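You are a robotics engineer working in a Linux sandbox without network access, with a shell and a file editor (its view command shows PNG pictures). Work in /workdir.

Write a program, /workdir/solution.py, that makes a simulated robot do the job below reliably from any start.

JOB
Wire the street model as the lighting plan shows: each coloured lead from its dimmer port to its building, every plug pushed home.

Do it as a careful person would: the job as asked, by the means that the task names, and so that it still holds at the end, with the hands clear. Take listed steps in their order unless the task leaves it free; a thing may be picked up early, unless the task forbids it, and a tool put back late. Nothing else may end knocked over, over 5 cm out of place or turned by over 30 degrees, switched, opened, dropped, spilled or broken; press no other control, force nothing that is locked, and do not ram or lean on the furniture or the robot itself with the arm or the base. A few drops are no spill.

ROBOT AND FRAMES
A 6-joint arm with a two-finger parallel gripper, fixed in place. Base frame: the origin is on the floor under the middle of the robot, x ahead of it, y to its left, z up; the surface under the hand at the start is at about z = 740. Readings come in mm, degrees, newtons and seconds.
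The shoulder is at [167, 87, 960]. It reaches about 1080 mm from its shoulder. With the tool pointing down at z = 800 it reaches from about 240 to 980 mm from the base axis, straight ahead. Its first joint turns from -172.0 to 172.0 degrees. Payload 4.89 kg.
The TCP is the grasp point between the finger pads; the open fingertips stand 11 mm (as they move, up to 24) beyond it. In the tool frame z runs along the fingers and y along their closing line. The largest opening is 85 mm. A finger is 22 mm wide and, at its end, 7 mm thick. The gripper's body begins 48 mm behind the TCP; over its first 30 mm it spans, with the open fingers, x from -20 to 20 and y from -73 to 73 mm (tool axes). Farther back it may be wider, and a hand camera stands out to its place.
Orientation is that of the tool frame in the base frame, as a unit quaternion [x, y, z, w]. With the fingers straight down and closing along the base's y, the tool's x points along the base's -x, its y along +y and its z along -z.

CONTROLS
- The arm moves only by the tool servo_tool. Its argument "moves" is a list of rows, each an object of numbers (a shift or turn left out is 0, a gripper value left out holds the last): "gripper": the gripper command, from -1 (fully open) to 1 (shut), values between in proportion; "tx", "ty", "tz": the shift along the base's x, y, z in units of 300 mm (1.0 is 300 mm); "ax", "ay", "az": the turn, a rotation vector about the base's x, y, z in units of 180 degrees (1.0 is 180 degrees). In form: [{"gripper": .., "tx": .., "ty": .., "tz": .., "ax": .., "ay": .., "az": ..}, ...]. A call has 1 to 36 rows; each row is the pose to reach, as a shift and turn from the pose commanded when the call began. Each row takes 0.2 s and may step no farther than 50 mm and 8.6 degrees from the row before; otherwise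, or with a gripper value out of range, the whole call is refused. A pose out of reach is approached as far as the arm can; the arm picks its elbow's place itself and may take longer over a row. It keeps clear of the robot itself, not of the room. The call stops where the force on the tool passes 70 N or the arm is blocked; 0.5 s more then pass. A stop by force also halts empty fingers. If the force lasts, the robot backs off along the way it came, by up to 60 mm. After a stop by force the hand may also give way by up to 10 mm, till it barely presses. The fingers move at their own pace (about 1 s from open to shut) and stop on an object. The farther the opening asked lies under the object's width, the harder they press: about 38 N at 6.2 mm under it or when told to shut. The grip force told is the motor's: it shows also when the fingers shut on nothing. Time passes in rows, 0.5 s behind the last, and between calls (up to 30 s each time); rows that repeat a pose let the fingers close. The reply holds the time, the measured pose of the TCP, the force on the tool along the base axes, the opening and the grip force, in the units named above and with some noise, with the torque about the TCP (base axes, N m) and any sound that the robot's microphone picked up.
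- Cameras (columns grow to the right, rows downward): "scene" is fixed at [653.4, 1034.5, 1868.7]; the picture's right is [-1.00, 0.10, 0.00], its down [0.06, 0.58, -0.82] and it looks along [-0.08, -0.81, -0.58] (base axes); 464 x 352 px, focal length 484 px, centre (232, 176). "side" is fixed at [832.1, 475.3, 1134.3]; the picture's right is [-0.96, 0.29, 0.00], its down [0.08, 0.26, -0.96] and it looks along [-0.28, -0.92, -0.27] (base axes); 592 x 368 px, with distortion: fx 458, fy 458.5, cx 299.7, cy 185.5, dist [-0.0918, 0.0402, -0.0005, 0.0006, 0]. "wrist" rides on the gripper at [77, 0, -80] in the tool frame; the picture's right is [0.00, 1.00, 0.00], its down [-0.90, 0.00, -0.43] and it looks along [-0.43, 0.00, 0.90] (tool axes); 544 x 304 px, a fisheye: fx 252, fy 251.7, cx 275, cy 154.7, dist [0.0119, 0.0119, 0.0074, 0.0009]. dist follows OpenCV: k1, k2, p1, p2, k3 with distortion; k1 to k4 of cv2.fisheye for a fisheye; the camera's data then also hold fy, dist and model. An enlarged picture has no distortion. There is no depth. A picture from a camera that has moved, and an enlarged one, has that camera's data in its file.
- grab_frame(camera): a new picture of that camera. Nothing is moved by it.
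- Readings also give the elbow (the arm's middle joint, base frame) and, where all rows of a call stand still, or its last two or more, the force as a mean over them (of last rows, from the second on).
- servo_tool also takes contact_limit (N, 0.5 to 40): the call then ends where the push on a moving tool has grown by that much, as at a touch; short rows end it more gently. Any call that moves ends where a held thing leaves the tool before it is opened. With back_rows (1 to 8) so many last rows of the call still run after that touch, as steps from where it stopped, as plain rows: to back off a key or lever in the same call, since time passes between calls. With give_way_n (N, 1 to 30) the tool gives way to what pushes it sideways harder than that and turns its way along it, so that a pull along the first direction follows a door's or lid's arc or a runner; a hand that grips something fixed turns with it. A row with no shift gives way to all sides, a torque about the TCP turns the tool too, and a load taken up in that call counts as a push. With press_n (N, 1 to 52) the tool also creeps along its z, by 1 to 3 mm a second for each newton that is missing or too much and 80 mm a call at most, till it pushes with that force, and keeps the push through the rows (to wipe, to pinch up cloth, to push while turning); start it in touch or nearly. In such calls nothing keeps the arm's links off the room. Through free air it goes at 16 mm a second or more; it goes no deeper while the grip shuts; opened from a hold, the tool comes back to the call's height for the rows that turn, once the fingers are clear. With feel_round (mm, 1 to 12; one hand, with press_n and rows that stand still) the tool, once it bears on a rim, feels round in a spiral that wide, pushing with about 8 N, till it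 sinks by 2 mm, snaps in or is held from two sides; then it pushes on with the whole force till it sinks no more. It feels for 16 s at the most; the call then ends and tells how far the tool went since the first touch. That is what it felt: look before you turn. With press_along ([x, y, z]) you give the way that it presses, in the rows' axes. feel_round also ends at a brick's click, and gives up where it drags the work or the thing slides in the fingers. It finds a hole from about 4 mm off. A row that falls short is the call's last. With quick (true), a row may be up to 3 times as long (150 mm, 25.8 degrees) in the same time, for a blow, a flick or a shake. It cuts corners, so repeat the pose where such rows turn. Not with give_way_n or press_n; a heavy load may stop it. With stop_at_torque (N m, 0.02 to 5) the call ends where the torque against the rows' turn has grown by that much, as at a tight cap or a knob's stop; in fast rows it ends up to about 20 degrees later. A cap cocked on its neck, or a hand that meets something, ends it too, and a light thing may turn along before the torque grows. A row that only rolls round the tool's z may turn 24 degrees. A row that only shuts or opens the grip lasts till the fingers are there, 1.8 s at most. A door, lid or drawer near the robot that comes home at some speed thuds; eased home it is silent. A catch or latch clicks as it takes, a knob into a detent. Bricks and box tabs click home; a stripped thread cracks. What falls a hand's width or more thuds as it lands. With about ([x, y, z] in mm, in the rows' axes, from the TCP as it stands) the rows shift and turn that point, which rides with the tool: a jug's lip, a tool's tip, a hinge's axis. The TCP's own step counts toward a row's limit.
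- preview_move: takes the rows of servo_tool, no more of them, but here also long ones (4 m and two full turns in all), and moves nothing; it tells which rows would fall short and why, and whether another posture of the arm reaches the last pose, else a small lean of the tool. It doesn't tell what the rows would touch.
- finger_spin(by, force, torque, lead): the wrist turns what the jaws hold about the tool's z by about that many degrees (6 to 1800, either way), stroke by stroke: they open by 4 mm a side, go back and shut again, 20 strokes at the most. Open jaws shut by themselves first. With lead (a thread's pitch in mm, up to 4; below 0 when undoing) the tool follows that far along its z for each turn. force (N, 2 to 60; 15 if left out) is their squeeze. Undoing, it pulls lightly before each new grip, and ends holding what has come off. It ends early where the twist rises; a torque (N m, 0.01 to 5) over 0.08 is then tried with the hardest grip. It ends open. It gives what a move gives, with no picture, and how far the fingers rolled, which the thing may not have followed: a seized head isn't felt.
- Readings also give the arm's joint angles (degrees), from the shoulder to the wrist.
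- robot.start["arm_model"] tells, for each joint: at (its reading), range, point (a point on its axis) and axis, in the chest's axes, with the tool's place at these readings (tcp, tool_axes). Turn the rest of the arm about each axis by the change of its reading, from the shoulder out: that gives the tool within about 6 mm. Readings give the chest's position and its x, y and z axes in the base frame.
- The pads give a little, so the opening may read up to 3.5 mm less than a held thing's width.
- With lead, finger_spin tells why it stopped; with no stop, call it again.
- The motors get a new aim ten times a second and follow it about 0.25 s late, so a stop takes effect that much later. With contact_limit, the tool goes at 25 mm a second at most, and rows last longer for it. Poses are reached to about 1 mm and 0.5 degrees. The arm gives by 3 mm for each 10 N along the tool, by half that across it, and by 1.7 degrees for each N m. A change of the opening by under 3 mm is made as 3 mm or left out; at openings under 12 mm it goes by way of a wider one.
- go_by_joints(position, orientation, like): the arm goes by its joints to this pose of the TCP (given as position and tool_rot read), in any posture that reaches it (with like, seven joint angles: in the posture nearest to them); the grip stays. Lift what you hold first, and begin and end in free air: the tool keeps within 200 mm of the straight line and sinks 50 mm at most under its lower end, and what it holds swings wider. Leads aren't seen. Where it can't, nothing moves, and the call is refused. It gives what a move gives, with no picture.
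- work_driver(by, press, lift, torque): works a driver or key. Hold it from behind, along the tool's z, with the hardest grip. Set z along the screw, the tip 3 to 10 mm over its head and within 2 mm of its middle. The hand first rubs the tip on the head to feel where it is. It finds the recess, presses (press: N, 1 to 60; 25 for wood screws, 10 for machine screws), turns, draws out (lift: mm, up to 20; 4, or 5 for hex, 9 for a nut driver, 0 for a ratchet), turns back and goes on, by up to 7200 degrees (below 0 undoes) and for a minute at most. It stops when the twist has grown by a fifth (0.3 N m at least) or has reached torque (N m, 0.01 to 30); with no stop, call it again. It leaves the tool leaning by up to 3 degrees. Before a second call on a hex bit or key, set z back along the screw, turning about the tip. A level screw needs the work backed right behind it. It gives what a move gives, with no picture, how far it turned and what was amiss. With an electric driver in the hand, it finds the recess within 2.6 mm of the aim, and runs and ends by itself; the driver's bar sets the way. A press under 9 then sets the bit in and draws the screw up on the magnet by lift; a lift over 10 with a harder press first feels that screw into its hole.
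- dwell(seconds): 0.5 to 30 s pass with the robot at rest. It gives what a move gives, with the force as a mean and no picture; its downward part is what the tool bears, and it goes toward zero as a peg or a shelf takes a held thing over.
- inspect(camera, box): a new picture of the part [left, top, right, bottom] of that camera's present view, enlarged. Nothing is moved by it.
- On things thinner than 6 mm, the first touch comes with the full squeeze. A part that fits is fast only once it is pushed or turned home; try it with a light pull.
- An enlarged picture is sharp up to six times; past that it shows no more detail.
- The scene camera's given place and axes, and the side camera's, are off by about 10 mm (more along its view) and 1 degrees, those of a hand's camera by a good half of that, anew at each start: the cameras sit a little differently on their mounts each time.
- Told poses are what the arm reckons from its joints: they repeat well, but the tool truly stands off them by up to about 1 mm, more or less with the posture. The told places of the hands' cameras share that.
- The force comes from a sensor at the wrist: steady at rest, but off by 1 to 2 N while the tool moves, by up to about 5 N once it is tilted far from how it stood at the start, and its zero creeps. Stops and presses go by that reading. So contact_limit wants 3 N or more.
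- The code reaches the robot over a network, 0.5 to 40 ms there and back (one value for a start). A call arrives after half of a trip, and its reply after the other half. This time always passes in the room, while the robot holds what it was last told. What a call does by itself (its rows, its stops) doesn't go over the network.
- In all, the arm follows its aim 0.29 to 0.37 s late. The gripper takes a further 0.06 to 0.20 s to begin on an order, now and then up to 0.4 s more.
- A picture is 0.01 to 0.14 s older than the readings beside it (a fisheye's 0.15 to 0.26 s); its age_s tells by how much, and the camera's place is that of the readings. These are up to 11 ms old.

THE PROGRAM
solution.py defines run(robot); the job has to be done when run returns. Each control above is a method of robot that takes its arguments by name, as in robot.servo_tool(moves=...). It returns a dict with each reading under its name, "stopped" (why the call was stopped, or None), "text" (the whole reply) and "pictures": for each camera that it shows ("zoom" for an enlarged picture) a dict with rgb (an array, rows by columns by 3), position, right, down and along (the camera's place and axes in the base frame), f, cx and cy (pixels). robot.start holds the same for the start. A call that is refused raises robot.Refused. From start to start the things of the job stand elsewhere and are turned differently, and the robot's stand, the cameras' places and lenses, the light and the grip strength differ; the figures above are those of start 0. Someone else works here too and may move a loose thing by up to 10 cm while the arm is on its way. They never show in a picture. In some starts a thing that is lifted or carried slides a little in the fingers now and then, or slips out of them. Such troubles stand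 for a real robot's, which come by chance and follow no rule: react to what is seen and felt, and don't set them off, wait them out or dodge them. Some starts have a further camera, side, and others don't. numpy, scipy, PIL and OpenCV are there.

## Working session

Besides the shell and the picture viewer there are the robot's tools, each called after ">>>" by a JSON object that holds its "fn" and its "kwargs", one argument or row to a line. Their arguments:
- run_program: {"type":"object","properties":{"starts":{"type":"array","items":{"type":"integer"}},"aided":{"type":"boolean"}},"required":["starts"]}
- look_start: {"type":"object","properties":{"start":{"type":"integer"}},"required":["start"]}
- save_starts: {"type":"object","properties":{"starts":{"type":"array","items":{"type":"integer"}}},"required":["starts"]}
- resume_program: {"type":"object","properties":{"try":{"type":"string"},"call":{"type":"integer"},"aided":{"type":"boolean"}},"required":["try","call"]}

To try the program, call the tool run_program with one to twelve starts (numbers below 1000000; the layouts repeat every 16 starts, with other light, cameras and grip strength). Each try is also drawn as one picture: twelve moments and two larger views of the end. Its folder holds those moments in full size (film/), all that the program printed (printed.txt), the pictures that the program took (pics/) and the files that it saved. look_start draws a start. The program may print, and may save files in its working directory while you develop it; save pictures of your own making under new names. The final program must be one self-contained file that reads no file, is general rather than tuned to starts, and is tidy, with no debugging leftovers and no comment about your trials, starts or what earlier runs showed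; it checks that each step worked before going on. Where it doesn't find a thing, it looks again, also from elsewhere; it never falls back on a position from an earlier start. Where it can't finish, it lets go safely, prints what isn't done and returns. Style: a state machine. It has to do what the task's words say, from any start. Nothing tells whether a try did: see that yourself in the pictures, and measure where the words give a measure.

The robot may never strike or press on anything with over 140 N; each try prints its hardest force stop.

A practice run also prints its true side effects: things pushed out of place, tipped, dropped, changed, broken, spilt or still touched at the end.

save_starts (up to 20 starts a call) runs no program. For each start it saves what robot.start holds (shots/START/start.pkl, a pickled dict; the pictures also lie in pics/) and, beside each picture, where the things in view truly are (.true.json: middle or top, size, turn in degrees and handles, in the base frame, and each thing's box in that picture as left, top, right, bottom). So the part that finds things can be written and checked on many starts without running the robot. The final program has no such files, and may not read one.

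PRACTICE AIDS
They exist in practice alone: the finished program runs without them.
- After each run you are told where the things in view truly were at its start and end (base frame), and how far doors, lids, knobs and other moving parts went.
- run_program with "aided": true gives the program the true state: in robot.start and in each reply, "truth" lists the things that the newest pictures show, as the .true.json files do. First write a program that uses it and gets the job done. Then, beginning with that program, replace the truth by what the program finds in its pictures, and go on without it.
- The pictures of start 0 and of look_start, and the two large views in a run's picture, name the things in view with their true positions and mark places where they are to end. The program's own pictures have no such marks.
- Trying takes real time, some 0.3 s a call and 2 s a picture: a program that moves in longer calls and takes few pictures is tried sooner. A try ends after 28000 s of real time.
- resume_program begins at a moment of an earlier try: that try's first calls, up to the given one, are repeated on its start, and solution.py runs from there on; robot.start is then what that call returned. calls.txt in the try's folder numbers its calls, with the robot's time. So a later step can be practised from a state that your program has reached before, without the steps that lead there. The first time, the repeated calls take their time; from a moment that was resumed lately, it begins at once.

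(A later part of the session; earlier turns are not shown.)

```bash
cd /workdir && cat dev/p5_arm.py dev/p6_room.py; sed -n 195,215p dev/p7_job.py
```

```text
# ---------------------------------------------------------------- the arm

TIP = 23.5
CAMERA_AT = np.array([77.0, 0.0, -80.0 - TIP])
CLEAR_SIGHT = 16.0
GIVE_PER_N = 0.3


class Trouble(Exception):
    """A step didn't work."""


@dataclass(frozen=True)
class Pose:
    """The point between the shut fingertips, and how the hand faces and leans."""
    point: np.ndarray
    yaw: float
    pitch: float

    @property
    def axes(self):
        return tool_axes(self.yaw, self.pitch)

    @property
    def vector(self):
        return np.r_[self.point, self.yaw, self.pitch]

    def shifted(self, by):
        return Pose(self.point + by, self.yaw, self.pitch)

    def at_height(self, z):
        return self.shifted((z - self.point[2]) * UP)


def sight_pose(target, distance, yaw, tilt):
    """The pose that sees target from a distance, looking along yaw and tilt off the vertical."""
    sight = heading(yaw) * math.sin(math.radians(tilt)) - UP * math.cos(math.radians(tilt))
    pitch = tilt - CLEAR_SIGHT
    return Pose(target - distance * sight - tool_axes(yaw, pitch) @ CAMERA_AT, yaw, pitch)


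class Arm:
    """Moves the hand and takes pictures, all in the frame that it is given."""

    def __init__(self, robot):
        self.robot = robot
        self.frame = Frame((0.0, 0.0, TABLE_Z), 0.0)
        self.mount = np.zeros(6)
        self.reading = robot.start
        self.aim_tcp, self.aim_axes = self.measured_tool()
        model = robot.start["arm_model"]
        points = np.array(model["point"], float)
        sideways = np.array(model["axis"][1], float)
        flat = points - np.outer(points @ sideways, sideways)
        self.shoulder = np.array(robot.start["chest position"], float) + points[0]
        self.side_offset = float((points[5] - points[0]) @ sideways)
        self.span = np.linalg.norm(flat[3] - flat[1]) + np.linalg.norm(flat[4] - flat[3])
        self.wrist_link, self.hand_length = abs(np.array(model["axis"])[5:] @ (model["tcp"] - points[5]))
        self.wrist_lens = View(robot.start["pictures"]["wrist"])

    def measured_tool(self):
        return (np.array(self.reading["position"], float),
                Rotation.from_quat(self.reading["tool_rot"]).as_matrix())

    def as_pose(self, tcp, axes):
        point = self.frame.from_base(tcp + TIP * axes[:, 2])
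        axes = self.frame.axes.T @ axes
        yaw = self.unwound(point, yaw_of(axes[:, 1]) - 90.0)
        return Pose(point, yaw, math.degrees(math.atan2(axes[:, 2] @ heading(yaw), -axes[2, 2])))

    def as_tool(self, pose):
        axes = self.frame.axes @ pose.axes
        return self.frame.to_base(pose.point) - TIP * axes[:, 2], axes

    @property
    def pose(self):
        """The pose that was last asked for."""
        return self.as_pose(self.aim_tcp, self.aim_axes)

    @property
    def measured(self):
        return self.as_pose(*self.measured_tool())

    @property
    def gap(self):
        return self.reading["finger_gap"]

    @property
    def force(self):
        return np.array(self.reading["wrist_force"]) @ self.frame.axes

    def outward(self, point):
        """The yaw of the arm's plane when the hand is at point."""
        reach = self.frame.to_base(point) - self.shoulder
        lean = math.asin(min(self.side_offset / max(np.hypot(*reach[:2]), 1.0), 1.0))
        return yaw_of(reach) - math.degrees(lean) - self.frame.yaw

    def unwound(self, point, yaw):
        """The same yaw, counted as the last joint has it."""
        return self.outward(point) + wrap(yaw - self.outward(point))

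    def reaches(self, pose, spare=12.0):
        tcp, axes = self.as_tool(pose)
        wrist = tcp - self.hand_length * axes[:, 2]
        outward = self.outward(self.frame.from_base(wrist))
        sideways = heading(outward + self.frame.yaw + 90.0)
        link = unit(np.cross(axes[:, 2], sideways))
        stretch = np.linalg.norm(wrist - self.side_offset * sideways - self.wrist_link * link
                                 - self.shoulder)
        return (230.0 < stretch < self.span - spare and np.hypot(*tcp[:2]) > 300.0
                and abs(wrap(pose.yaw - outward)) < 162.0 and abs(outward + self.frame.yaw) < 103.0)

    def path_through(self, poses, times):
        """The poses at these times (0 to 1) on the straight ways from each pose to the next."""
        knots, stamps = self.schedule(poses)
        rows = [np.interp(np.asarray(times) * stamps[-1], stamps, column) for column in knots.T]
        return [Pose(row[:3], row[3], row[4]) for row in np.transpose(rows)]

    def schedule(self, poses):
        """The poses as vectors, and the seconds after which each is reached at full speed."""
        knots = np.array([Pose(p.point, self.unwound(p.point, p.yaw), p.pitch).vector for p in poses])
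        steps = np.diff(knots, axis=0)
        times = np.maximum(np.linalg.norm(steps[:, :3], axis=1) / 200.0,
                           np.hypot(steps[:, 3], steps[:, 4]) / 36.0)
        return knots, np.r_[0.0, np.cumsum(times + 1e-6)]

    def move(self, *poses, pace=1.0, opening=None, rest=1):
        """Goes smoothly through poses in free air."""
        poses = (self.pose, *poses)
        duration = self.schedule(poses)[1][-1] / pace
        calls = math.ceil(duration / 5.4)
        count = math.ceil(duration / calls / 0.2)
        speeds = np.convolve(np.ones(count), np.ones(min(5, count)))
        for part in range(calls):
            path = self.path_through(poses, (part + np.cumsum(speeds) / speeds.sum()) / calls)
            stopped = self.follow(path + path[-1:] * (rest if part == calls - 1 else 0), opening)
            if stopped:
                raise Trouble(f"the arm was stopped: {stopped}")
        if np.linalg.norm(self.measured_tool()[0] - self.aim_tcp) > 2.5:
            self.aim_tcp, self.aim_axes = self.measured_tool()
            self.follow([poses[-1]] * (rest + 1))

    def move_exactly(self, pose):
        """Goes to pose, and then makes up for what the joints fell short."""
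        self.move(pose, pace=0.5)
        self.follow([self.pose.shifted(pose.point - self.measured.point)] * 2)

    def feel(self, by, step, limit):
        """Shifts the hand in short steps. Returns whether it was stopped on the way."""
        count = math.ceil(np.linalg.norm(by) / step)
        return bool(self.follow([self.pose.shifted(by * (k + 1) / count) for k in range(count)],
                                contact_limit=limit))

    def ease_off(self, free_force):
        """Gives way until the hand feels no more force than it did in free air."""
        for _ in range(4):
            load = self.force - free_force
            if np.linalg.norm(load) < 2.5:
                break
            self.follow([self.pose.shifted(GIVE_PER_N * load * (1.0, 0.5, 1.0))] * 2)
        self.aim_tcp, self.aim_axes = self.measured_tool()

    def rows(self, path):
        rows = []
        for tcp, axes in map(self.as_tool, path):
            shift = (tcp - self.aim_tcp) / 300.0
            twist = Rotation.from_matrix(axes @ self.aim_axes.T).as_rotvec() / math.pi
            rows.append(dict(zip(("tx", "ty", "tz", "ax", "ay", "az"), map(float, [*shift, *twist]))))
        return rows

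    def follow(self, path, opening=None, **options):
        """One call of the servo. Returns why it ended early or fell short, or None."""
        rows = self.rows(path)
        if opening is not None:
            rows[0]["gripper"] = self.grip_command(opening)
        self.reading = self.robot.servo_tool(moves=rows, **options)
        stopped = self.reading["stopped"] or ("out of reach" if "out of reach" in self.reading["text"] else None)
        self.aim_tcp, self.aim_axes = self.measured_tool() if stopped else self.as_tool(path[-1])
        return stopped

    def heard_snap(self):
        return "snap" in self.reading["text"] or "click" in self.reading["text"]

    @staticmethod
    def grip_command(opening):
        return float(np.clip(1.0 - opening / 42.5, -1.0, 1.0))

    def grip(self, opening):
        self.reading = self.robot.servo_tool(moves=[{"gripper": self.grip_command(opening)}])
        return self.gap

    def told_view(self, box):
        return View(self.robot.inspect(camera="wrist", box=[int(round(b)) for b in box])["pictures"]["zoom"])

    def placed(self, view):
        """A view as the robot told it, brought to where the camera truly was."""
        return view.corrected(self.mount).seen_in(self.frame)

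    def wide_view(self):
        return View(self.robot.grab_frame(camera="wrist")["pictures"]["wrist"])

    def lens(self):
        """The wrist camera's whole view as it stands, without a new picture."""
        tcp, axes = self.measured_tool()
        start_axes = Rotation.from_quat(self.robot.start["tool_rot"]).as_matrix()
        view = copy.copy(self.wrist_lens)
        view.place = tcp + axes @ start_axes.T @ (view.place - self.robot.start["position"])
        view.axes = view.axes @ start_axes @ axes.T
        return self.placed(view)

    def picture_of(self, points):
        """An enlarged picture that takes in these points."""
        lens = self.lens()
        pixels = lens.project(points).reshape(-1, 2)
        low = np.clip(pixels.min(0), 0, lens.size - 50)
        high = np.clip(pixels.max(0), low + 50, lens.size)
        return self.placed(self.told_view([*low, *high]))


# ---------------------------------------------------------------- room for the hand

OPENING = 25.0
FINGER_HALF_WIDTH = 11.0
FINGER_THICKNESS = 7.0
GRIP_BEHIND = 3.0


def hand_outline():
    """Points on the slightly open gripper and its camera, in tool axes from the fingertips."""
    half = OPENING / 2
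    levels = np.array([(0, 11, half + 7), (37, 11, half + 14), (48, 20, half + 31), (92, 20, 66),
                       (112, 20, 66)])
    square = np.array([(u, v) for u in np.linspace(-1, 1, 5) for v in np.linspace(-1, 1, 9)
                       if max(abs(u), abs(v)) == 1])
    ring = np.array([heading(angle)[:2] for angle in range(0, 360, 24)])
    slices = [(square * [np.interp(h, levels[:, 0], levels[:, k]) for k in (1, 2)], h)
              for h in range(0, 113, 8)]
    slices += [(ring * (42 if h < 230 else 62), h) for h in range(95, 300, 15)]
    slices += [(square * (24, 24) + CAMERA_AT[:2], -CAMERA_AT[2] + h) for h in (-14, 5, 24)]
    return np.vstack([np.c_[outline, np.full(len(outline), -h)] for outline, h in slices])


HAND = hand_outline()


@dataclass(frozen=True)
class Hold:
    """Where a plug sits in the hand (tool axes), and the pitch that makes it level."""
    offset: np.ndarray
    pitch: float

    @staticmethod
    def of(plug, pose):
        offset = (plug.centre - pose.point) @ pose.axes * (1.0, 0.0, 1.0)
        return Hold(offset, pose.pitch - math.degrees(math.asin(plug.axis[2])))

    def pose_for(self, centre, yaw=0.0):
        return Pose(centre - tool_axes(yaw, self.pitch) @ self.offset, yaw, self.pitch)

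    def centre(self, pose):
        return pose.point + pose.axes @ self.offset


def plug_pose(plug, pitch, floor=1.2):
    """The pose that takes a plug by its body, as deep in the fingers as the floor allows."""
    grip = plug.centre - GRIP_BEHIND * plug.axis
    fingers = tool_axes(yaw_of(plug.axis), pitch)[:, 2]
    lowest = floor + FINGER_HALF_WIDTH * abs(math.sin(math.radians(pitch)))
    depth = min((grip[2] - lowest) / -fingers[2], PLUG_R)
    return Pose(grip + depth * fingers, yaw_of(plug.axis), pitch)


class Room:
    """What the hand has to keep clear of, and the poses and ways that do so."""

    def __init__(self, arm):
        self.arm = arm
        self.model = [Solid(*box) for box in MODEL_BOXES]
        self.card = Solid((135, -400, 0), (450, 400, 270))
        self.filled = {}

    @property
    def solids(self):
        plugs = [Solid((-BODY - BOOT, SOCKET_Y[k] - PLUG_R, SOCKET_Z - PLUG_R),
                       (0, SOCKET_Y[k] + PLUG_R, SOCKET_Z + PLUG_R)) for k in self.filled]
        return [*self.model, *plugs, self.card]

    @property
    def screens(self):
        """The corners of all that may hide the table from the camera: the solids and both fingers."""
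        pose = self.arm.measured
        finger = np.array([(x * width, self.arm.gap / 2 + y, -h) for x in (-1, 1)
                           for h, width, thickness in ((-2, 13, 10), (48, 20, 36)) for y in (-2, thickness)])
        return [*(solid.corners(3.0) for solid in self.solids),
                *(pose.point + (finger * (1, side, 1)) @ pose.axes.T for side in (-1, 1))]

    def clearance(self, pose):
        """The hand's distance from the nearest thing; the loose card is given a wider berth."""
        points = pose.point + HAND @ pose.axes.T
        return min(solid.distance(points).min() - 15.0 * (solid is self.card) for solid in self.solids)

    def drawn_in(self, pose, yaw):
        """The pose drawn back against the direction of yaw, as far as the arm's reach needs."""
        poses = (pose.shifted(-pull * heading(yaw)) for pull in range(0, 300, 15))
        return next(filter(self.arm.reaches, poses), pose)

    def over(self, pose, height):
        """The pose raised to a height, and drawn in toward the robot if need be."""
        return self.drawn_in(pose.at_height(max(height, pose.point[2])), self.arm.outward(pose.point))

    def passable(self, poses):
        least = min(10.0, self.clearance(poses[0]) - 1.0, self.clearance(poses[-1]) - 1.0)
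        count = math.ceil(self.arm.schedule(poses)[1][-1] / 0.1)
        return all(self.arm.reaches(pose, 2.0) and self.clearance(pose) >= least
                   for pose in self.arm.path_through(poses, (np.arange(count) + 1) / count))

    def route(self, start, goal, lowest=75.0):
        """The poses of a clear way from start to goal, or None."""
        for height in (lowest, 190.0, 300.0):
            for first, second in ((height, height), (height, lowest), (lowest, height)):
                way = [self.over(start, first), self.over(goal, second), goal]
                if self.passable([start, *way]):
                    return way
        return None

    def go(self, goal, lowest=75.0, **options):
        way = self.route(self.arm.pose, goal, lowest)
        if way is None:
            raise Trouble("there is no clear way for the hand")
        self.arm.move(*way, **options)

    def close_sights(self, point, yaw):
        """The poses that see a point from nearby, with their costs, the cheapest first."""
        options = [(abs(turned) + tilt, sight_pose(point, distance, yaw + turned, tilt))
                   for turned in (0, -35, 35, -70, 70) for tilt, distance in ((22, 200), (36, 230))]
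        return [(cost, pose) for cost, pose in options
                if self.arm.reaches(pose) and self.clearance(pose) > 10.0]

    def sight_pair(self, point, yaw):
        """Two poses that see a point from nearby, from either side of yaw if they can; or None."""
        options = self.close_sights(point, yaw)

        def baseline(pair):
            first, second = (pose.point + pose.axes @ CAMERA_AT for _, pose in pair)
            return abs((first - second) @ heading(yaw + 90))

        pairs = [pair for pair in itertools.combinations(options, 2) if baseline(pair) > 35.0]
        if not pairs:
            return None
        best = max(pairs, key=lambda pair: min(baseline(pair), 80.0) - 0.2 * (pair[0][0] + pair[1][0]))
        return [pose for _, pose in best]

    def can_take(self, pose, margin):
        """Whether the hand can come down to a pose on the table."""
        return (self.arm.reaches(pose, 8.0 + margin) and self.arm.reaches(pose.at_height(35.0))
                and self.clearance(pose) > margin and self.passable([pose, self.over(pose, 190.0)]))

    def plug_grasp(self, survey, colour, plug, margin):
        """The pose that takes a plug, or None if the fingers or the hand have no room there.

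        Where cords lie beside the plug, the fingertips stay above them.
        """
        place = survey.at_height(plug.centre - GRIP_BEHIND * plug.axis, MAP[0, 0, 2])
        yaw, tilt = yaw_of(plug.axis), math.degrees(math.asin(plug.axis[2]))
        beside = (PLUG_R + 5, OPENING / 2 + FINGER_THICKNESS + 1)
        own = np.split(patch(survey.masks[colour], place, yaw, BODY, (PLUG_R + 3, PLUG_R + 7)), 2, axis=1)
        covered = (patch(survey.leads(but=colour), place, yaw, BODY - 2, (0, 4)).sum() > 10
                   or min(side.sum() for side in own) > 8)
        if covered or patch(survey.bodies, place, yaw, FINGER_HALF_WIDTH, beside).sum() > 20:
            return None
        if (patch(survey.leads(but=colour), place, yaw, FINGER_HALF_WIDTH + 1, (0, beside[1])).sum() > 8
                or patch(survey.masks[colour], place, yaw, FINGER_HALF_WIDTH, beside).sum() > 25):
            poses = [plug_pose(plug, np.clip(0.0, tilt - 5.0, tilt + 25.0), 2 * CORD_R + 0.4)]
        else:
            poses = [plug_pose(plug, np.clip(lean, tilt - 5.0, tilt + 25.0)) for lean in (5.0, 0.0, 14.0)]
        return next((pose for pose in poses if self.can_take(pose, margin)), None)

    def cord_grasp(self, survey, colour, places, directions, margin):
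        """The pose that pinches the cord at the first of these places that has room, or None."""
        others, outer = survey.leads(but=colour), OPENING / 2 + FINGER_THICKNESS + 2
        for (place, direction), askew in itertools.product(zip(places, directions), (0, -20, 20, -35, 35)):
            yaw = yaw_of(direction) + askew
            if (inside_table(place) < 20.0
                    or patch(others, place, yaw, FINGER_HALF_WIDTH + 2, (0, outer)).any()
                    or patch(survey.bodies, place, yaw, FINGER_HALF_WIDTH + 15, (0, outer)).any()
                    or patch(survey.masks[colour], place, yaw, FINGER_HALF_WIDTH, (11, outer)).any()):
                continue
            for facing in sorted((yaw, yaw + 180.0), key=lambda y: abs(wrap(y - self.arm.outward(place)))):
                pose = Pose(place * (1, 1, 0), facing, 0.0)
                if self.can_take(pose, margin):
                    return pose
        return None
            state = self.plan_step(wanted)
            if state:
                return state
        print(f"no way to take the {' or '.join(wanted)} lead")
        self.setbacks.update({colour: MOST_SETBACKS for colour in wanted})
        return self.choose

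    def takeable(self, survey, colour, plug):
        pose = self.room.plug_grasp(survey, colour, plug, 7.0)
        return bool(pose and self.room.sight_pair(plug.centre, pose.yaw))

    def room_to_rest(self, colour, side, sockets):
        """How far beyond these sockets a lead from this side leaves its loose plug."""
        resting = SOCKET_Y[self.wiring[colour][0]] + side * OPEN_LAG
        return min((side * (resting - SOCKET_Y[k]) for k in sockets), default=OPEN_LAG)

    def roomy_sides(self):
        """Both sides, first the one that has more room for the present lead's loose plug."""
        return sorted((1, -1), key=lambda side: -self.room_to_rest(self.colour, side, self.room.filled))

    def hindrance(self, lead, leads):
```

```bash
cd /workdir && cat dev/p4_leads.py dev/t_debug.py dev/x_show.py
```

```text
# ---------------------------------------------------------------- finding the leads

MAP = plane((340.0, 660.0, 4.0), (0, -1, 0), (-1, 0, 0), 1320, 580).astype(np.float32)


def map_pixels(points):
    return (MAP[0, 0, :2] - np.asarray(points)[..., :2])[..., ::-1] + 0.5


def map_places(mask):
    return MAP[mask].astype(float)


def inside_table(points):
    """How far points lie inside the table's edge."""
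    return np.minimum(points[..., :2] - TABLE[0], TABLE[1] - points[..., :2]).min(-1)


@dataclass(frozen=True)
class Plug:
    centre: np.ndarray
    axis: np.ndarray

    def miss(self, origin, rays):
        """By how much each ray passes the body and the boot, and where along the plug."""
        depths = rays @ (self.centre - origin)
        points = origin - self.centre + rays[:, None] * (depths[:, None] + np.arange(-26, 26, 0.5))[..., None]
        along = points @ self.axis
        off = np.linalg.norm(points - along[..., None] * self.axis, axis=-1)
        boot = np.interp(along, (-BOOT, -BODY), (CORD_R + 0.6, BOOT_R))
        gaps = np.minimum(np.maximum(abs(along) - BODY, off - PLUG_R),
                          np.maximum(abs(along + BODY) - (BOOT - BODY), off - boot))
        nearest = np.arange(len(rays)), gaps.argmin(1)
        return gaps[nearest], along[nearest]


def plug_pattern(yaw):
    """Weights that add up to 1.5 over a plug seen from above, and those of its body alone."""
    local = plane((34, 34, 0), (0, -1, 0), (-1, 0, 0), 69, 69) @ turn("z", yaw)
    along, off = local[..., 0], abs(local[..., 1])
    body = (abs(along) < BODY - 0.5) & (off < PLUG_R - 0.5)
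    beside = (abs(along) < BOOT) & (off > PLUG_R + 1.5) & (off < PLUG_R + 4)
    tail = (along < -BODY - 1) & (along > -BOOT - 5) & (off < 2.5)
    ahead = (along > BODY + 1) & (along < BOOT + 5) & (off < PLUG_R)
    shoulders = (along < -BODY - 1.5) & (along > -BOOT) & (off > BOOT_R + 1) & (off < PLUG_R + 1)
    weights = ((body, 1.0), (tail, 0.5), (beside, -0.3), (ahead, -0.4), (shoulders, -0.2))
    return sum(zone * weight / zone.sum() for zone, weight in weights).astype(np.float32), body


PLUG_PATTERNS = {yaw: plug_pattern(yaw) for yaw in range(-180, 180, 4)}


def table_grey(view, seen):
    """The table's colour in a picture, from the places of the map that it shows."""
    places = MAP[::4, ::4][seen[::4, ::4]]
    places = places[inside_table(places) > 5]
    return np.median(view.sample(places[None, :30000])[0], axis=0).astype(np.float32)


def unhidden(view, screens):
    """Which places of the map a picture shows, with none of the screens (their corners) in the way."""
    clear = np.ones(view.rgb.shape[:2], np.uint8)
    for corners in screens:
        outline = cv2.convexHull(np.clip(view.project(corners), -2e4, 2e4).astype(np.int32))
        cv2.fillConvexPoly(clear, outline, 0)
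    return view.shows(MAP) & (view.sample(MAP, clear) > 0)


class Survey:
    """Where each colour lies on the table, as masks with one pixel to the mm."""

    def __init__(self, views, screens):
        self.masks = {colour: np.zeros(MAP.shape[:2], bool) for colour in COLOURS}
        self.seen = np.zeros(MAP.shape[:2], bool)
        self.camera = views[0].place
        for view in views:
            seen = unhidden(view, screens)
            self.grey = table_grey(view, seen)
            window = ndimage.find_objects(seen.astype(int))[0]
            scaled = view.sample(MAP[window]) / self.grey
            on_table = seen[window] & (inside_table(MAP[window]) > 3)
            shade = np.clip(100 * np.where(on_table, scaled.mean(2), 1.0), 70, 250).astype(np.uint8)
            scaled *= 100.0 / cv2.medianBlur(shade, 61)[..., None]
            for colour, mask in self.masks.items():
                mask[window] |= (tint(scaled, colour) > 0.42) & seen[window]
            self.seen |= seen
        for colour, mask in self.masks.items():
            self.masks[colour] = np.any([np.zeros_like(mask), *parts(mask, 40)], axis=0)
        self.bodies = np.any([grown(depth_in(mask) > 5.0, 5) for mask in self.masks.values()], axis=0)

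    def at_height(self, point, height):
        """The point at another height that the camera sees in line with this one."""
        return point + (self.camera - point) * (height - point[2]) / (self.camera[2] - point[2])

    def leads(self, but=None):
        return np.any([mask for colour, mask in self.masks.items() if colour != but], axis=0)

    def covered(self, colour):
        """Whether something lies across a lead, and so cuts it into pieces."""
        mask = self.masks[colour]
        bridged = mask | (grown(self.leads(but=colour), 2) & grown(mask, 14))
        return sum((part & mask).any() for part in parts(bridged)) < len(parts(mask))

    def plugs(self, colour):
        mask, found = self.masks[colour].astype(np.float32), []
        for _ in range(4):
            depth = depth_in(mask)
            row, column = np.unravel_index(depth.argmax(), depth.shape)
            if depth.max() < 5.0 or len(found) == 2:
                break
            crop = cv2.getRectSubPix(mask, (101, 101), (float(column), float(row)))
            scores = {yaw: cv2.minMaxLoc(cv2.matchTemplate(crop, pattern, cv2.TM_CCORR))
                      for yaw, (pattern, _) in PLUG_PATTERNS.items()}
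            yaw = max(scores, key=lambda y: scores[y][1])
            _, score, _, (left, top) = scores[yaw]
            centre = MAP[row, column] - np.array([top - 16.0, left - 16.0, 0.0])
            if score > 1.0:
                found.append(Plug(self.at_height(centre, PLUG_R), heading(yaw)))
            ends = map_pixels(centre + np.outer((-10, 10), heading(yaw))).astype(int)
            cv2.line(mask, ends[0], ends[1], 0.0, 15)
        return found

    def cord(self, colour):
        """Places along the middle of a lead's cord, and the cord's direction at each."""
        depth = depth_in(self.masks[colour])
        ridge = (depth > 0.9) & (depth > ndimage.maximum_filter(depth, 3) - 0.3) & ~grown(depth > 4.2, 12)
        places = map_places(ridge)
        directions = []
        for place in places:
            near = places[np.linalg.norm(places - place, axis=1) < 12]
            directions.append(np.linalg.svd(near - near.mean(0))[2][0])
        return places, np.reshape(directions, (-1, 3))


def patch(mask, centre, yaw, along, across):
    """The values of a mask round centre, at these distances along yaw and to both sides of it."""
    places = (centre + np.arange(-along, along + 1)[:, None, None] * heading(yaw)
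              + np.r_[np.arange(*across), -np.arange(*across)][None, :, None] * heading(yaw + 90))
    return sample(mask.astype(np.uint8), map_pixels(places)) > 0


def sighted_plug(surveys, colour, rough):
    """The plug that two close surveys show near a rough place, at the height where they agree."""
    found = [min(survey.plugs(colour), key=lambda p: np.linalg.norm(p.centre - rough), default=None)
             for survey in surveys]
    if any(plug is None or np.linalg.norm(plug.centre - rough) > 30.0 for plug in found):
        return None
    pairs = [[survey.at_height(plug.centre, height) for survey, plug in zip(surveys, found)]
             for height in np.arange(PLUG_R, 50.0)]
    return Plug(np.mean(min(pairs, key=lambda pair: np.linalg.norm(pair[0] - pair[1])), axis=0), found[0].axis)


def fit_plug(views, greys, colour, guess):
    """Fits a plug to its outline in close pictures. Returns None where it doesn't fit."""
    outlines = []
    for view, grey in zip(views, greys):
        amount = cv2.GaussianBlur(tint(view.rgb / grey, colour).astype(np.float32), (0, 0), 1.5)
        inner = view.sample(guess.centre + np.arange(-10, 11)[None, :, None] * guess.axis, amount)
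        level = np.clip(100.0 + 100.0 * amount / max(np.median(inner), 0.3), 0, 255).astype(np.uint8)
        outlines.append((view.place, view.ray(pixels_of(cv2.Canny(level, 30, 60, L2gradient=True))[::3])))

    def plug_at(x):
        return Plug(x[:3], turn("z", x[3]) @ turn("y", -x[4])[:, 0])

    def close_to(plug, origin, rays, band):
        gaps, along = plug.miss(origin, rays)
        return origin, rays[(abs(gaps) < band) & (along > 2.0 - BOOT)]

    # The unknowns are the place, the yaw, the tilt and how much too wide the outline is. At first
    # the plug is held level at the guessed height.
    x = np.r_[guess.centre, yaw_of(guess.axis), 0.0, 0.0]
    for band, flatness in ((7.0, 3.0), (4.0, 0.3), (1.5, 0.1)):
        edges = [close_to(plug_at(x), *outline, band) for outline in outlines]
        if min(len(rays) for _, rays in edges) < 30:
            return None
        fit = least_squares(
            lambda x: np.concatenate([soft(plug_at(x).miss(*edge)[0] - x[5], band / 5.0) for edge in edges]
                                     + [flatness * np.array([x[2] - guess.centre[2], x[4] / 4.0, 3.0 * x[5]])]),
            x, x_scale=(1, 1, 1, 3, 3, 0.3), max_nfev=30)
        x = fit.x
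    if np.median(abs(fit.fun)) > 0.35 or x[2] < PLUG_R - 2.5:
        return None
    if x[2] < PLUG_R + 1.3 and abs(x[4]) < 2.5:
        x[2], x[4] = PLUG_R, 0.0
    return plug_at(x)


def soft(errors, scale):
    """Errors with those beyond scale counting ever less."""
    return np.sign(errors) * scale * np.sqrt(np.log1p((errors / scale) ** 2))


def plug_gap(view, grey, colour, socket):
    """How far the plug in a socket stands out from home, seen from above; None without a plug."""
    step = 0.25
    grid = plane((0, SOCKET_Y[socket] + 10, SOCKET_Z), (0, -step, 0), (-step, 0, 0), 81, 220)
    width = (tint(view.sample(grid) / grey, colour) > 0.35).sum(1) * step
    body = parts(width[:, None] > PLUG_R + BOOT_R, int(BODY / step))
    return float((np.flatnonzero(body[0])[-1] + 1) * step - 2 * BODY) if body else None


# ---- development logging
import pickle, time, traceback
np.set_printoptions(precision=1, suppress=True, linewidth=200)
_log = open('log.txt', 'w', buffering=1)
_print = print
def print(*a): log('PRINT', *a)
def log(*a): _print(*a, file=_log)
def _wrap(cls, name, after=None, before=None):
    f = getattr(cls, name)
    def g(self, *a, **k):
        if before: before(self, *a, **k)
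        r = f(self, *a, **k)
        if after: after(self, r, *a, **k)
        return r
    g.__name__ = name
    setattr(cls, name, g)
J = []
_n = [0]
def truth_plugs(reply, colour):
    F = J[0].arm.frame
    return [(F.from_base(t['centre']).round(0).tolist(), round(wrap(t['yaw'] + 90 - F.yaw)), t.get('tilt')) for t in reply.get('truth') or [] if t['name'] == f'{colour} plug']
class Spy:
    def __init__(s, r): s.r = r; s.start = r.start; s.Refused = r.Refused; s.last = {}; s.calls = 0; s.pic = 0
    def __getattr__(s, n):
        f = getattr(s.r, n)
        def g(**k):
            r = f(**k); s.calls += 1
            if r.get('pictures'): s.last = r
            if n == 'servo_tool':
                odd = [l for l in r['text'].split('\n') if l.split(':')[0] not in ('t', 'position', 'tool_rot', 'wrist_force', 'wrist_torque', 'finger_gap', 'grasp_force', 'joint angles', 'elbow', 'chest position', 'chest axes') and not l.startswith(('joints allow', 'wrist_force', 'mean', 'stops so far'))]
                if odd or r['stopped'] or len(k) > 1:
                    a = J[0].arm; keep = a.reading; a.reading = r
                    log(f'    #{s.calls}', {q: v for q, v in k.items() if q not in ('moves', 'press_along')}, a.measured.point, 'F', a.force, 'gap', a.gap, odd)
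                    a.reading = keep
            return r
        return g
def _state(name):
    def before(self): log(f"{name} #{self.arm.robot.calls} t={self.arm.reading['t']:.0f}", self.colour, self.socket, 'at', self.arm.pose.vector.round(0), 'gap', self.arm.gap)
    _wrap(Job, name, before=before)
for _s in 'find_model read_plan choose drag pick tow lay_aside put_back carry plug_in verify withdraw set_down finish press_home unplug find_other_end'.split(): _state(_s)
def _save(tag, **d):
    _n[0] += 1
    pickle.dump(d, open(f'd{_n[0]:03d}_{tag}.pkl', 'wb')); return _n[0]
def _pack(v):
    d = dict(v.__dict__); d['rgb'] = cv2.imencode('.png', d['rgb'])[1]; return d
def _room(job): return dict(frame=(job.arm.frame.origin, job.arm.frame.yaw), card=(job.room.card.frame.origin, job.room.card.frame.yaw), filled=dict(job.room.filled), colour=job.colour)
def _survey(self, r, views, solids):
    job = J[0]
    n = _save('survey', views=[_pack(v) for v in views], screens=solids, **_room(job))
    log(f'  survey d{n}', len(views), {c: [(p.centre[:2].round().tolist(), round(yaw_of(p.axis))) for p in self.plugs(c)] for c in job.wanted() if self.masks[c].sum() > 200})
_wrap(Survey, '__init__', _survey)
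_fit = fit_plug
def fit_plug(views, greys, colour, guess):
    p = _fit(views, greys, colour, guess)
    log('  fit', p and (p.centre, round(yaw_of(p.axis), 1), round(math.degrees(math.asin(p.axis[2])), 1)), 'truth', truth_plugs(J[0].arm.robot.last, colour))
    return p
_fm = fit_model
_last = []
def fit_model(s, f):
    r = _fm(s, f); _last[:] = [len(s), r[0].origin, r[0].yaw, r[1], r[2]]; return r
_wrap(Job, 'measure_model', lambda self, r: log('  model', *_last))
_wrap(Job, 'gaps', lambda self, r, s: log('  gaps', r, truth_plugs(self.arm.robot.last, self.colour)))
_wrap(Job, 'drag', lambda self, r: log('  dragged', self.pinch.vector, 'hand', self.arm.pose.vector))
_wrap(Job, 'hindrance', lambda self, r, lead, leads: log('  hindrance', lead.colour, round(float(r), 1)))
def _inhand(self, *a):
    v = self.arm.placed(self.arm.told_view((205, 164, 345, 304)))
    m = self.arm.measured
    n = _save('hand', view=_pack(v), pose=m.vector, hold=(self.hold.offset, self.hold.pitch), socket=self.socket, **_room(self))
    log(f'  inhand d{n}', self.hold.offset, round(self.hold.pitch, 1), 'centre', self.hold.centre(m), 'truth', truth_plugs(self.arm.robot.last, self.colour))
_wrap(Job, 'carry', lambda self, r: _inhand(self))
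_wrap(Arm, 'ease_off', lambda self, r, f: log('    eased', self.force - f, J[0].hold and J[0].hold.centre(self.measured)))
def run(robot):
    job = Job(Spy(robot)); J.append(job)
    try: job.run()
    except SystemExit: _print('EXIT')
    except Exception:
        log(traceback.format_exc()); _print('CRASH', traceback.format_exc()[-300:])
    _print('filled', len(job.room.filled), dict(job.setbacks), 'cpu', round(time.process_time()))
import sys; sys.path.insert(0,'dev'); from lib import *
# usage: x_show.py cols run:n run:n ...   shows the pictures of dumps and the survey's map
ims=[]
for a in sys.argv[2:]:
    run,n=a.split(':'); d=dump(run,int(n)); V=d.get('views') or [d['view']]
    if len(V)<4: ims+=[cv2.rotate(bgr(v.rgb),cv2.ROTATE_180) for v in V]
    if 'views' in d:
        S=Survey(V,d['screens']); w=ndimage.find_objects(S.seen.astype(int))[0]
        if len(V)>=4:
            o=np.zeros(MAP.shape,np.uint8)
            for v in V: ok=v.shows(MAP); o[ok]=bgr(v.sample(MAP))[ok]
            o=o[w]; ims.append(cv2.resize(o,None,fx=544/max(o.shape),fy=544/max(o.shape)))
        o=drawsurvey(S)
        for c in COLOURS:
            for p in S.plugs(c): cv2.arrowedLine(o,map_pixels(p.centre).astype(int),map_pixels(p.centre+45*p.axis).astype(int),(255,0,255),1)
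        o=o[w]; ims.append(cv2.resize(o,None,fx=544/max(o.shape),fy=544/max(o.shape)))
    cv2.putText(ims[-1],a[4:],(5,20),0,0.7,(0,255,255),2)
ims=[cv2.resize(i,None,fx=0.7,fy=0.7,interpolation=cv2.INTER_AREA) for i in ims]
mont(ims,'v/a.png',int(sys.argv[1]))
```

```bash
cd /workdir && cut -c1-230 runs/022_start9/log.txt | sed -n 1,110p
```

```text
find_model #0 t=0 None None at [ 456. -373.  283.    0.   -0.] gap 85.3
  model 56 [ 664.7 -351.3  740.1] -44.871623756631436 [-6.5 -4.6 -2.6 -0.5 -0.  -0. ] 0.5094440583943929
read_plan #18 t=35 None None at [  -9. -160.  146.   30.   14.] gap 85.3
choose #20 t=38 None None at [  4.   0. 421.  -0.  40.] gap 85.3
  survey d1 4 {'red': [([66.0, -338.0], -8), ([55.0, -379.0], -12)], 'yellow': [([106.0, -252.0], 8), ([107.0, -296.0], 0)], 'white': [([203.0, -420.0], -4), ([198.0, -464.0], -4)]}
  survey d2 4 {'blue': [([214.0, 316.0], 32), ([192.0, 353.0], 32)], 'green': [([118.0, 448.0], 4), ([121.0, 403.0], 4)]}
  hindrance red 1.0
  hindrance blue 0.0
  hindrance yellow 9.9
  hindrance green 2.0
  hindrance white 2.0
drag #30 t=49 blue 4 at [-120.  430.  386.    0.   14.] gap 25.6
  survey d3 1 {'blue': []}
    #34 {'contact_limit': 6.0} [ -3.8 307.1   5.2] F [-0.1  0.1  0.1] gap 25.6 []
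    #35 {'contact_limit': 4.0} [ -3.9 307.   -0.6] F [-0.  -0.1  0.6] gap 25.6 ["stopped in row 13: the force on the tool changed by as much as was asked; the commanded pose now lies on the row's line, as far along as the tool got
    eased [0.2 0.2 0.4] None
  dragged [ -8.  299.    0.  104.9   0. ] hand [-233.4  412.   110.    63.2    0. ]
choose #39 t=74 blue 4 at [-233.  412.  110.   63.    0.] gap 25.2
  survey d4 4 {'blue': [([-25.0, 332.0], 4), ([-38.0, 385.0], -4)], 'green': [([121.0, 403.0], 4), ([119.0, 447.0], 4)]}
  survey d5 4 {'red': [([66.0, -337.0], -4), ([55.0, -379.0], -12)], 'yellow': [([107.0, -297.0], 0), ([106.0, -252.0], 8)], 'white': [([203.0, -421.0], -4), ([198.0, -465.0], -8)]}
  hindrance red 1.0
  hindrance blue 0.0
  hindrance yellow 9.9
  hindrance green 2.0
  hindrance white 2.0
pick #49 t=84 blue 4 at [ -15. -400.  417.   -0.   -1.] gap 25.2
  survey d6 1 {'blue': [([-37.0, 386.0], 0), ([-23.0, 332.0], 4)], 'green': []}
  survey d7 1 {'blue': [([-38.0, 385.0], -4), ([-25.0, 331.0], 4)], 'green': []}
  fit (array([-25.4, 332.2,   7. ]), 5.2, 0.0) truth [([-37.0, 385.0, 7.0], -3, 90), ([-24.0, 331.0, 7.0], 5, 90)]
    #57 {'contact_limit': 6.0} [-28.4 332.1   2.4] F [-0.4 -0.2 -0.3] gap 25.2 []
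tow #59 t=107 blue 4 at [-28. 332.  95.   5.   5.] gap 13.7
carry #59 t=107 blue 4 at [-28. 332.  95.   5.   5.] gap 13.7
  inhand d8 [-3.4 -0.  -5.1] 5.0 centre [-39.   36.1  37.6] truth [([-42.0, 301.0, 7.0], 58, 90), ([-39.0, 35.0, 38.0], 0, 90)]
plug_in #63 t=116 blue 4 at [-41.  36.  32.   0.   5.] gap 13.7
    #66 {'contact_limit': 24.0} [-16.9  35.9  32.8] F [-19.5  -2.1   3.4] gap 13.7 ['heard: snap']
    eased [-0.2 -0.1 -0.2] [-14.   35.8  37.9]
  gaps {4: 1.0} [([-42.0, 301.0, 7.0], 58, 90), ([-14.0, 34.0, 38.0], 0, 90)]
choose #72 t=130 blue 4 at [  1.  36. 210.  -0. -11.] gap 25.6
find_other_end #72 t=130 blue 4 at [  1.  36. 210.  -0. -11.] gap 25.6
  survey d9 1 {'blue': [([-44.0, 303.0], 56)]}
unplug #74 t=133 blue 8 at [-74. 336. 301.   0.  -1.] gap 25.6
    #78 {'contact_limit': 6.0} [-17.1  36.4  30.6] F [-0.  -0.3 -0.2] gap 25.6 []
    #80 {} [-51.9  35.3  30.7] F [-0.4  0.  -0.2] gap 13.7 ['heard: pop']
lay_aside #80 t=148 blue 4 at [-52.  36.  30.   0.   5.] gap 13.7
set_down #85 t=177 blue 4 at [ -61. -165.   25.   90.    0.] gap 13.7
    #86 {'contact_limit': 4.0} [ -60.4 -165.     1.9] F [ 0.1 -0.4 -0.1] gap 13.7 []
choose #88 t=184 blue 4 at [ -61. -165.  110.   90.    0.] gap 25.2
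  survey d10 4 {'red': [([66.0, -336.0], -8), ([63.0, -384.0], 8)], 'blue': [([-66.0, -142.0], 116), ([-84.0, -554.0], -92)], 'yellow': [([107.0, -297.0], 0), ([106.0, -252.0], 8)], 'white': [([203.0, -421.0], -4), ([198.0, -465.0
  survey d11 4 {'green': [([119.0, 447.0], 4), ([121.0, 403.0], 4)]}
  hindrance red 8.0
  hindrance blue 1.0
  hindrance yellow 9.9
  hindrance green 1.0
  hindrance white 9.0
drag #98 t=195 green 6 at [-120.  430.  386.    0.   14.] gap 25.2
  survey d12 1 {'green': []}
    #102 {'contact_limit': 6.0} [-103.8  415.4    5.4] F [-0.2 -0.4 -0.4] gap 25.2 []
    #103 {'contact_limit': 4.0} [-103.7  415.5   -0.5] F [-0.2 -0.1  0.3] gap 25.2 ["stopped in row 13: the force on the tool changed by as much as was asked; the commanded pose now lies on the row's line, as far along as the tool
    eased [0.3 0.3 0.6] None
  dragged [-106.   414.     0.    95.5    0. ] hand [-239.9  412.   110.    94.5    0. ]
choose #107 t=217 green 6 at [-240.  412.  110.   94.    0.] gap 25.6
  survey d13 4 {'green': [([-25.0, 367.0], 0), ([-28.0, 467.0], 4)]}
  survey d14 4 {'red': [([66.0, -336.0], -8), ([62.0, -384.0], 8)], 'blue': [([-66.0, -141.0], 116), ([-84.0, -553.0], -92)], 'yellow': [([107.0, -297.0], 0), ([106.0, -252.0], 8)], 'white': [([203.0, -421.0], -8), ([198.0, -465.0
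  hindrance red 8.0
  hindrance blue 1.0
  hindrance yellow 9.9
  hindrance green 1.0
  hindrance white 9.0
pick #117 t=229 green 6 at [ -15. -400.  417.   -0.   -1.] gap 25.2
  survey d15 1 {'green': [([-23.0, 367.0], 0)]}
  survey d16 1 {'green': [([-23.0, 368.0], 0)]}
  fit (array([-25.1, 367. ,   7. ]), -0.6, 0.0) truth [([-27.0, 466.0, 7.0], 2, 90), ([-24.0, 366.0, 7.0], -1, 90)]
    #125 {'contact_limit': 6.0} [-28.4 366.5   1.6] F [-0.2 -0.2  0. ] gap 25.2 []
tow #127 t=252 green 6 at [-28. 367.  95.  -1.   5.] gap 14.0
carry #127 t=252 green 6 at [-28. 367.  95.  -1.   5.] gap 14.0
  inhand d17 [-3.6 -0.  -4. ] 4.9 centre [-38.1 -35.7  37.7] truth [([-122.0, 267.0, 7.0], 65, 90), ([-38.0, -37.0, 38.0], 0, 92)]
plug_in #131 t=262 green 6 at [-42. -36.  33.  -0.   5.] gap 14.0
    #134 {'contact_limit': 24.0} [-17.7 -36.3  33. ] F [-19.9  -1.    1. ] gap 14.0 ['heard: snap']
    eased [-0.4 -0.1 -0.2] [-14.4 -36.2  37. ]
  gaps {6: 0.75} [([-121.0, 267.0, 7.0], 65, 90), ([-14.0, -38.0, 38.0], 0, 91)]
choose #141 t=276 green 6 at [  1. -36. 210.   0. -11.] gap 25.6
find_other_end #141 t=276 green 6 at [  1. -36. 210.   0. -11.] gap 25.6
  survey d18 1 {'green': [([-123.0, 268.0], 64)]}
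pick #143 t=280 green 9 at [-74. 264. 301.   0.  -1.] gap 25.6
  survey d19 1 {'green': [([-121.0, 271.0], 64)]}
  survey d20 1 {'green': [([-121.0, 272.0], 64)]}
  fit (array([-122.1,  268.4,    7. ]), 65.1, 0.0) truth [([-121.0, 267.0, 7.0], 65, 90), ([-14.0, -38.0, 38.0], 0, 91)]
    #151 {'contact_limit': 6.0} [-122.6  266.9    1.5] F [-0.8 -0.5 -0.4] gap 25.6 []
carry #153 t=297 green 9 at [-123.  267.   95.   65.    5.] gap 13.7
  inhand d21 [-2.9 -0.  -5.2] 5.0 centre [ -38.8 -185.8   37.4] truth [([-39.0, -187.0, 37.0], 0, 90), ([-14.0, -38.0, 38.0], 0, 91)]
plug_in #156 t=306 green 9 at [ -41. -185.   32.    0.    5.] gap 13.7
    #159 {'contact_limit': 24.0} [ -16.3 -184.9   33. ] F [-19.3  -1.9   3. ] gap 13.7 ['heard: snap']
    eased [-0.5  0.1  0.1] [ -13.7 -185.    38. ]
  gaps {9: 0.75} [([-15.0, -186.0, 38.0], 0, 90), ([-14.0, -38.0, 38.0], 0, 91)]
choose #165 t=320 green 9 at [   1. -185.  210.    0.  -11.] gap 25.6
  survey d22 4 {'red': [([66.0, -336.0], -8), ([62.0, -384.0], 8)], 'blue': [([-66.0, -140.0], 116), ([-84.0, -553.0], -92)], 'yellow': [([107.0, -297.0], 0), ([106.0, -252.0], 8)], 'white': [([203.0, -420.0], -4), ([198.0, -464.0
  hindrance red 8.0
  hindrance blue 7.0
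  hindrance yellow 6.0
  hindrance white 9.0
drag #170 t=323 yellow 5 at [ -15. -400.  417.   -0.   -1.] gap 25.6
  survey d23 1 {'red': [], 'yellow': []}
    #174 {'contact_limit': 6.0} [-111.2 -284.1    5.5] F [-0.3 -0.6 -0.1] gap 25.6 []
    #175 {'contact_limit': 4.0} [-111.4 -284.3   -0.2] F [-0.1 -0.6  0.2] gap 25.6 ["stopped in row 12: the force on the tool changed by as much as was asked; the commanded pose now lies on the row's line, as far along as the tool
    eased [ 0.1 -0.2  0.9] None
  dragged [-115.  -284.     0.  -101.9    0. ] hand [-264.7 -375.   110.   -87.     0. ]
choose #179 t=346 yellow 5 at [-265. -375.  110.  -87.    0.] gap 25.6
  survey d24 4 {'red': [([66.0, -337.0], -4), ([63.0, -384.0], 4)], 'blue': [([-113.0, -164.0], 68), ([-89.0, -553.0], -88)], 'yellow': [([-78.0, -262.0], 24), ([-65.0, -319.0], 32)], 'white': [([202.0, -421.0], -4), ([198.0, -465
  hindrance red 7.0
  hindrance blue 2.0
```

```bash
cd /workdir && cut -c1-230 runs/022_start3/log.txt | awk '/t=.*blue 4/{f=1} f' | head -90; ls runs/022_start3 | head -100 | tr '\n' ' '
```

```text
drag #258 t=459 blue 4 at [-51. 430. 410.  -0.   4.] gap 25.3
  survey d38 1 {'blue': [], 'green': []}
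    #262 {'contact_limit': 6.0} [-59.6 395.9   5.8] F [ 0.4 -0.  -0.4] gap 25.3 []
    #263 {'contact_limit': 4.0} [-59.4 395.9   0.4] F [-0.1  0.4  0.6] gap 25.3 ["stopped in row 10: the force on the tool changed by as much as was asked; the commanded pose now lies on the row's line, as far along as the tool go
    eased [0.1 0.4 0.5] None
  dragged [-61.  394.    0.   66.6   0. ] hand [-239.9  532.   110.    50.3    0. ]
choose #267 t=481 blue 4 at [-240.  532.  110.   50.    0.] gap 25.3
  survey d39 4 {'blue': [([-44.0, 450.0], -32), ([-90.0, 374.0], -32)], 'green': [([-64.0, 500.0], 8), ([-64.0, 514.0], 12)]}
  hindrance blue 6.0
  hindrance green 1.0
pick #272 t=485 blue 4 at [-51. 430. 410.  -0.   4.] gap 25.3
  survey d40 1 {'blue': [([-90.0, 374.0], -32)]}
  survey d41 1 {'blue': [([-90.0, 373.0], -36)]}
  fit (array([-91.6, 374.4,   7. ]), -33.6, 0.0) truth [([-46.0, 451.0, 7.0], -32, 90), ([-93.0, 375.0, 7.0], -33, 90)]
    #280 {'contact_limit': 6.0} [-93.9 375.7   2.7] F [0.1 0.1 0.4] gap 25.3 []
tow #282 t=505 blue 4 at [-93. 376.  95. -34.   5.] gap 14.1
carry #282 t=505 blue 4 at [-93. 376.  95. -34.   5.] gap 14.1
  inhand d42 [-3.  0. -4.] 4.8 centre [-38.4  35.5  37.5] truth [([-53.0, 400.0, 7.0], 51, 90), ([-40.0, 36.0, 37.0], 0, 90)]
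plug_in #285 t=513 blue 4 at [-41.  36.  34.   0.   5.] gap 14.1
    #288 {'contact_limit': 24.0} [-16.9  36.1  34. ] F [-21.4   0.    4.1] gap 14.1 ['heard: snap']
    eased [-0.1 -0.1 -0.3] [-14.2  36.1  37.9]
  gaps {4: 0.25} [([-50.0, 398.0, 7.0], 51, 90), ([-16.0, 36.0, 38.0], 0, 90)]
choose #294 t=526 blue 4 at [  1.  36. 210.   0. -11.] gap 25.3
find_other_end #294 t=526 blue 4 at [  1.  36. 210.   0. -11.] gap 25.3
  survey d43 1 {'blue': [([-49.0, 400.0], 52)]}
pick #296 t=530 blue 8 at [-74. 336. 301.   0.  -1.] gap 25.3
  survey d44 1 {'blue': [([-48.0, 400.0], 52)]}
  survey d45 1 {'blue': [([-48.0, 400.0], 52)]}
  fit (array([-48.9, 398.4,   7. ]), 50.5, 0.0) truth [([-50.0, 398.0, 7.0], 51, 90), ([-16.0, 36.0, 38.0], 0, 90)]
    #304 {'contact_limit': 6.0} [-50.1 396.7   5.1] F [ 0.2  0.5 -0.1] gap 25.3 []
carry #306 t=548 blue 8 at [-51. 396.  95.  50.   0.] gap 14.1
    #308 {} [ -71.5 -127.    95.6] F [ 0.1  1.2 -0.4] gap 13.6 ['heard: thud']
  inhand d46 [-2.1  0.  -1.9] 0.2 centre [ -38.1 -127.    38.3] truth [([-40.0, -127.0, 37.0], 0, 94), ([-16.0, 36.0, 38.0], 0, 90)]
plug_in #310 t=558 blue 8 at [ -41. -127.   36.   -0.    0.] gap 13.6
    #313 {'contact_limit': 24.0} [ -16.7 -127.1   35.9] F [-20.9   0.9   3.3] gap 13.6 ['heard: snap']
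    eased [-0.4  0.5 -1. ] [ -14.7 -127.    37.4]
  gaps {8: 0.75} [([-16.0, -126.0, 37.0], -1, 93), ([-16.0, 36.0, 38.0], 0, 90)]
choose #319 t=572 blue 8 at [   1. -127.  210.    0.  -11.] gap 24.9
  survey d47 4 {'green': []}
  survey d48 4 {'green': []}
  survey d49 4 {'green': [([-82.0, 110.0], 32)]}
  survey d50 4 {}
  survey d51 4 {'green': [([-82.0, 115.0], 4)]}
  survey d52 4 {'green': [([-81.0, 110.0], 24)]}
  survey d53 4 {'green': [([-81.0, 108.0], 40)]}
  survey d54 4 {'green': [([-82.0, 104.0], 48), ([-100.0, 82.0], 48)]}
  survey d55 4 {'green': [([-83.0, 109.0], 32)]}
  survey d56 4 {}
  hindrance green 6.0
pick #369 t=616 green 6 at [  -6. -368.  417.  -30.   -1.] gap 24.9
  survey d57 1 {'green': [([-80.0, 111.0], 24)]}
  survey d58 1 {'green': [([-81.0, 113.0], 12)]}
PRINT pick: the green plug can't be taken where it was seen
withdraw #373 t=626 green 6 at [-103.   55.  122.   83.   20.] gap 24.9
choose #375 t=628 green 6 at [-103.   55.  122.   83.   20.] gap 24.9
  survey d59 4 {'green': []}
  survey d60 4 {'green': []}
  survey d61 4 {'green': [([-84.0, 113.0], 32)]}
  survey d62 4 {}
  survey d63 4 {'green': [([-82.0, 115.0], 4)]}
  survey d64 4 {'green': [([-83.0, 108.0], 24)]}
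  survey d65 4 {'green': [([-81.0, 108.0], 40)]}
  survey d66 4 {'green': [([-82.0, 104.0], 48), ([-101.0, 81.0], 48)]}
  survey d67 4 {'green': [([-83.0, 109.0], 32)]}
  survey d68 4 {}
  hindrance green 6.0
pick #425 t=672 green 6 at [  -6. -368.  417.  -30.   -1.] gap 24.9
  survey d69 1 {'green': [([-79.0, 112.0], 24)]}
  survey d70 1 {'green': [([-82.0, 113.0], 12)]}
PRINT pick: the green plug can't be taken where it was seen
withdraw #429 t=682 green 6 at [-104.   54.  122.   83.   20.] gap 24.9
choose #431 t=684 green 6 at [-104.   54.  122.   83.   20.] gap 24.9
  survey d71 4 {'green': []}
  survey d72 4 {'green': []}
  survey d73 4 {'green': [([-82.0, 110.0], 32)]}
  survey d74 4 {}
  survey d75 4 {'green': [([-82.0, 115.0], 4)]}
  survey d76 4 {'green': [([-81.0, 110.0], 24)]}
  survey d77 4 {'green': [([-81.0, 108.0], 40)]}
  survey d78 4 {'green': [([-82.0, 104.0], 48), ([-101.0, 81.0], 48)]}
  survey d79 4 {'green': [([-83.0, 109.0], 32)]}
  survey d80 4 {}
  hindrance green 6.0
pick #481 t=727 green 6 at [  -6. -368.  417.  -30.   -1.] gap 24.9
  survey d81 1 {'green': [([-80.0, 111.0], 24)]}
  survey d82 1 {'green': [([-82.0, 113.0], 12)]}
PRINT pick: the green plug can't be taken where it was seen
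withdraw #485 t=737 green 6 at [-104.   54.  122.   83.   20.] gap 24.9
choose #487 t=739 green 6 at [-104.   54.  122.   83.   20.] gap 24.9
  survey d83 4 {'green': []}
calls.txt d001_survey.pkl d002_survey.pkl d003_survey.pkl d004_survey.pkl d005_survey.pkl d006_survey.pkl d007_survey.pkl d008_hand.pkl d009_survey.pkl d010_survey.pkl d011_survey.pkl d012_hand.pkl d013_survey.pkl d014_survey.pkl d015_survey.pkl d016_survey.pkl d017_survey.pkl d018_survey.pkl d019_survey.pkl d020_hand.pkl d021_survey.pkl d022_survey.pkl d023_survey.pkl d024_hand.pkl d025_survey.pkl d026_survey.pkl d027_survey.pkl d028_survey.pkl d029_survey.pkl d030_survey.pkl d031_survey.pkl d032_hand.pkl d033_survey.pkl d034_survey.pkl d035_survey.pkl d036_hand.pkl d037_survey.pkl d038_survey.pkl d039_survey.pkl d040_survey.pkl d041_survey.pkl d042_hand.pkl d043_survey.pkl d044_survey.pkl d045_survey.pkl d046_hand.pkl d047_survey.pkl d048_survey.pkl d049_survey.pkl d050_survey.pkl d051_survey.pkl d052_survey.pkl d053_survey.pkl d054_survey.pkl d055_survey.pkl d056_survey.pkl d057_survey.pkl d058_survey.pkl d059_survey.pkl d060_survey.pkl d061_survey.pkl d062_survey.pkl d063_survey.pkl d064_survey.pkl d065_survey.pkl d066_survey.pkl d067_survey.pkl d068_survey.pkl d069_survey.pkl d070_survey.pkl d071_survey.pkl d072_survey.pkl d073_survey.pkl d074_survey.pkl d075_survey.pkl d076_survey.pkl d077_survey.pkl d078_survey.pkl d079_survey.pkl d080_survey.pkl d081_survey.pkl d082_survey.pkl d083_survey.pkl d084_survey.pkl d085_survey.pkl d086_survey.pkl d087_survey.pkl d088_survey.pkl d089_survey.pkl d090_survey.pkl d091_survey.pkl d092_survey.pkl d093_survey.pkl d094_survey.pkl d095_survey.pkl d096_survey.pkl d097_survey.pkl d098_survey.pkl d099_survey.pkl 
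```

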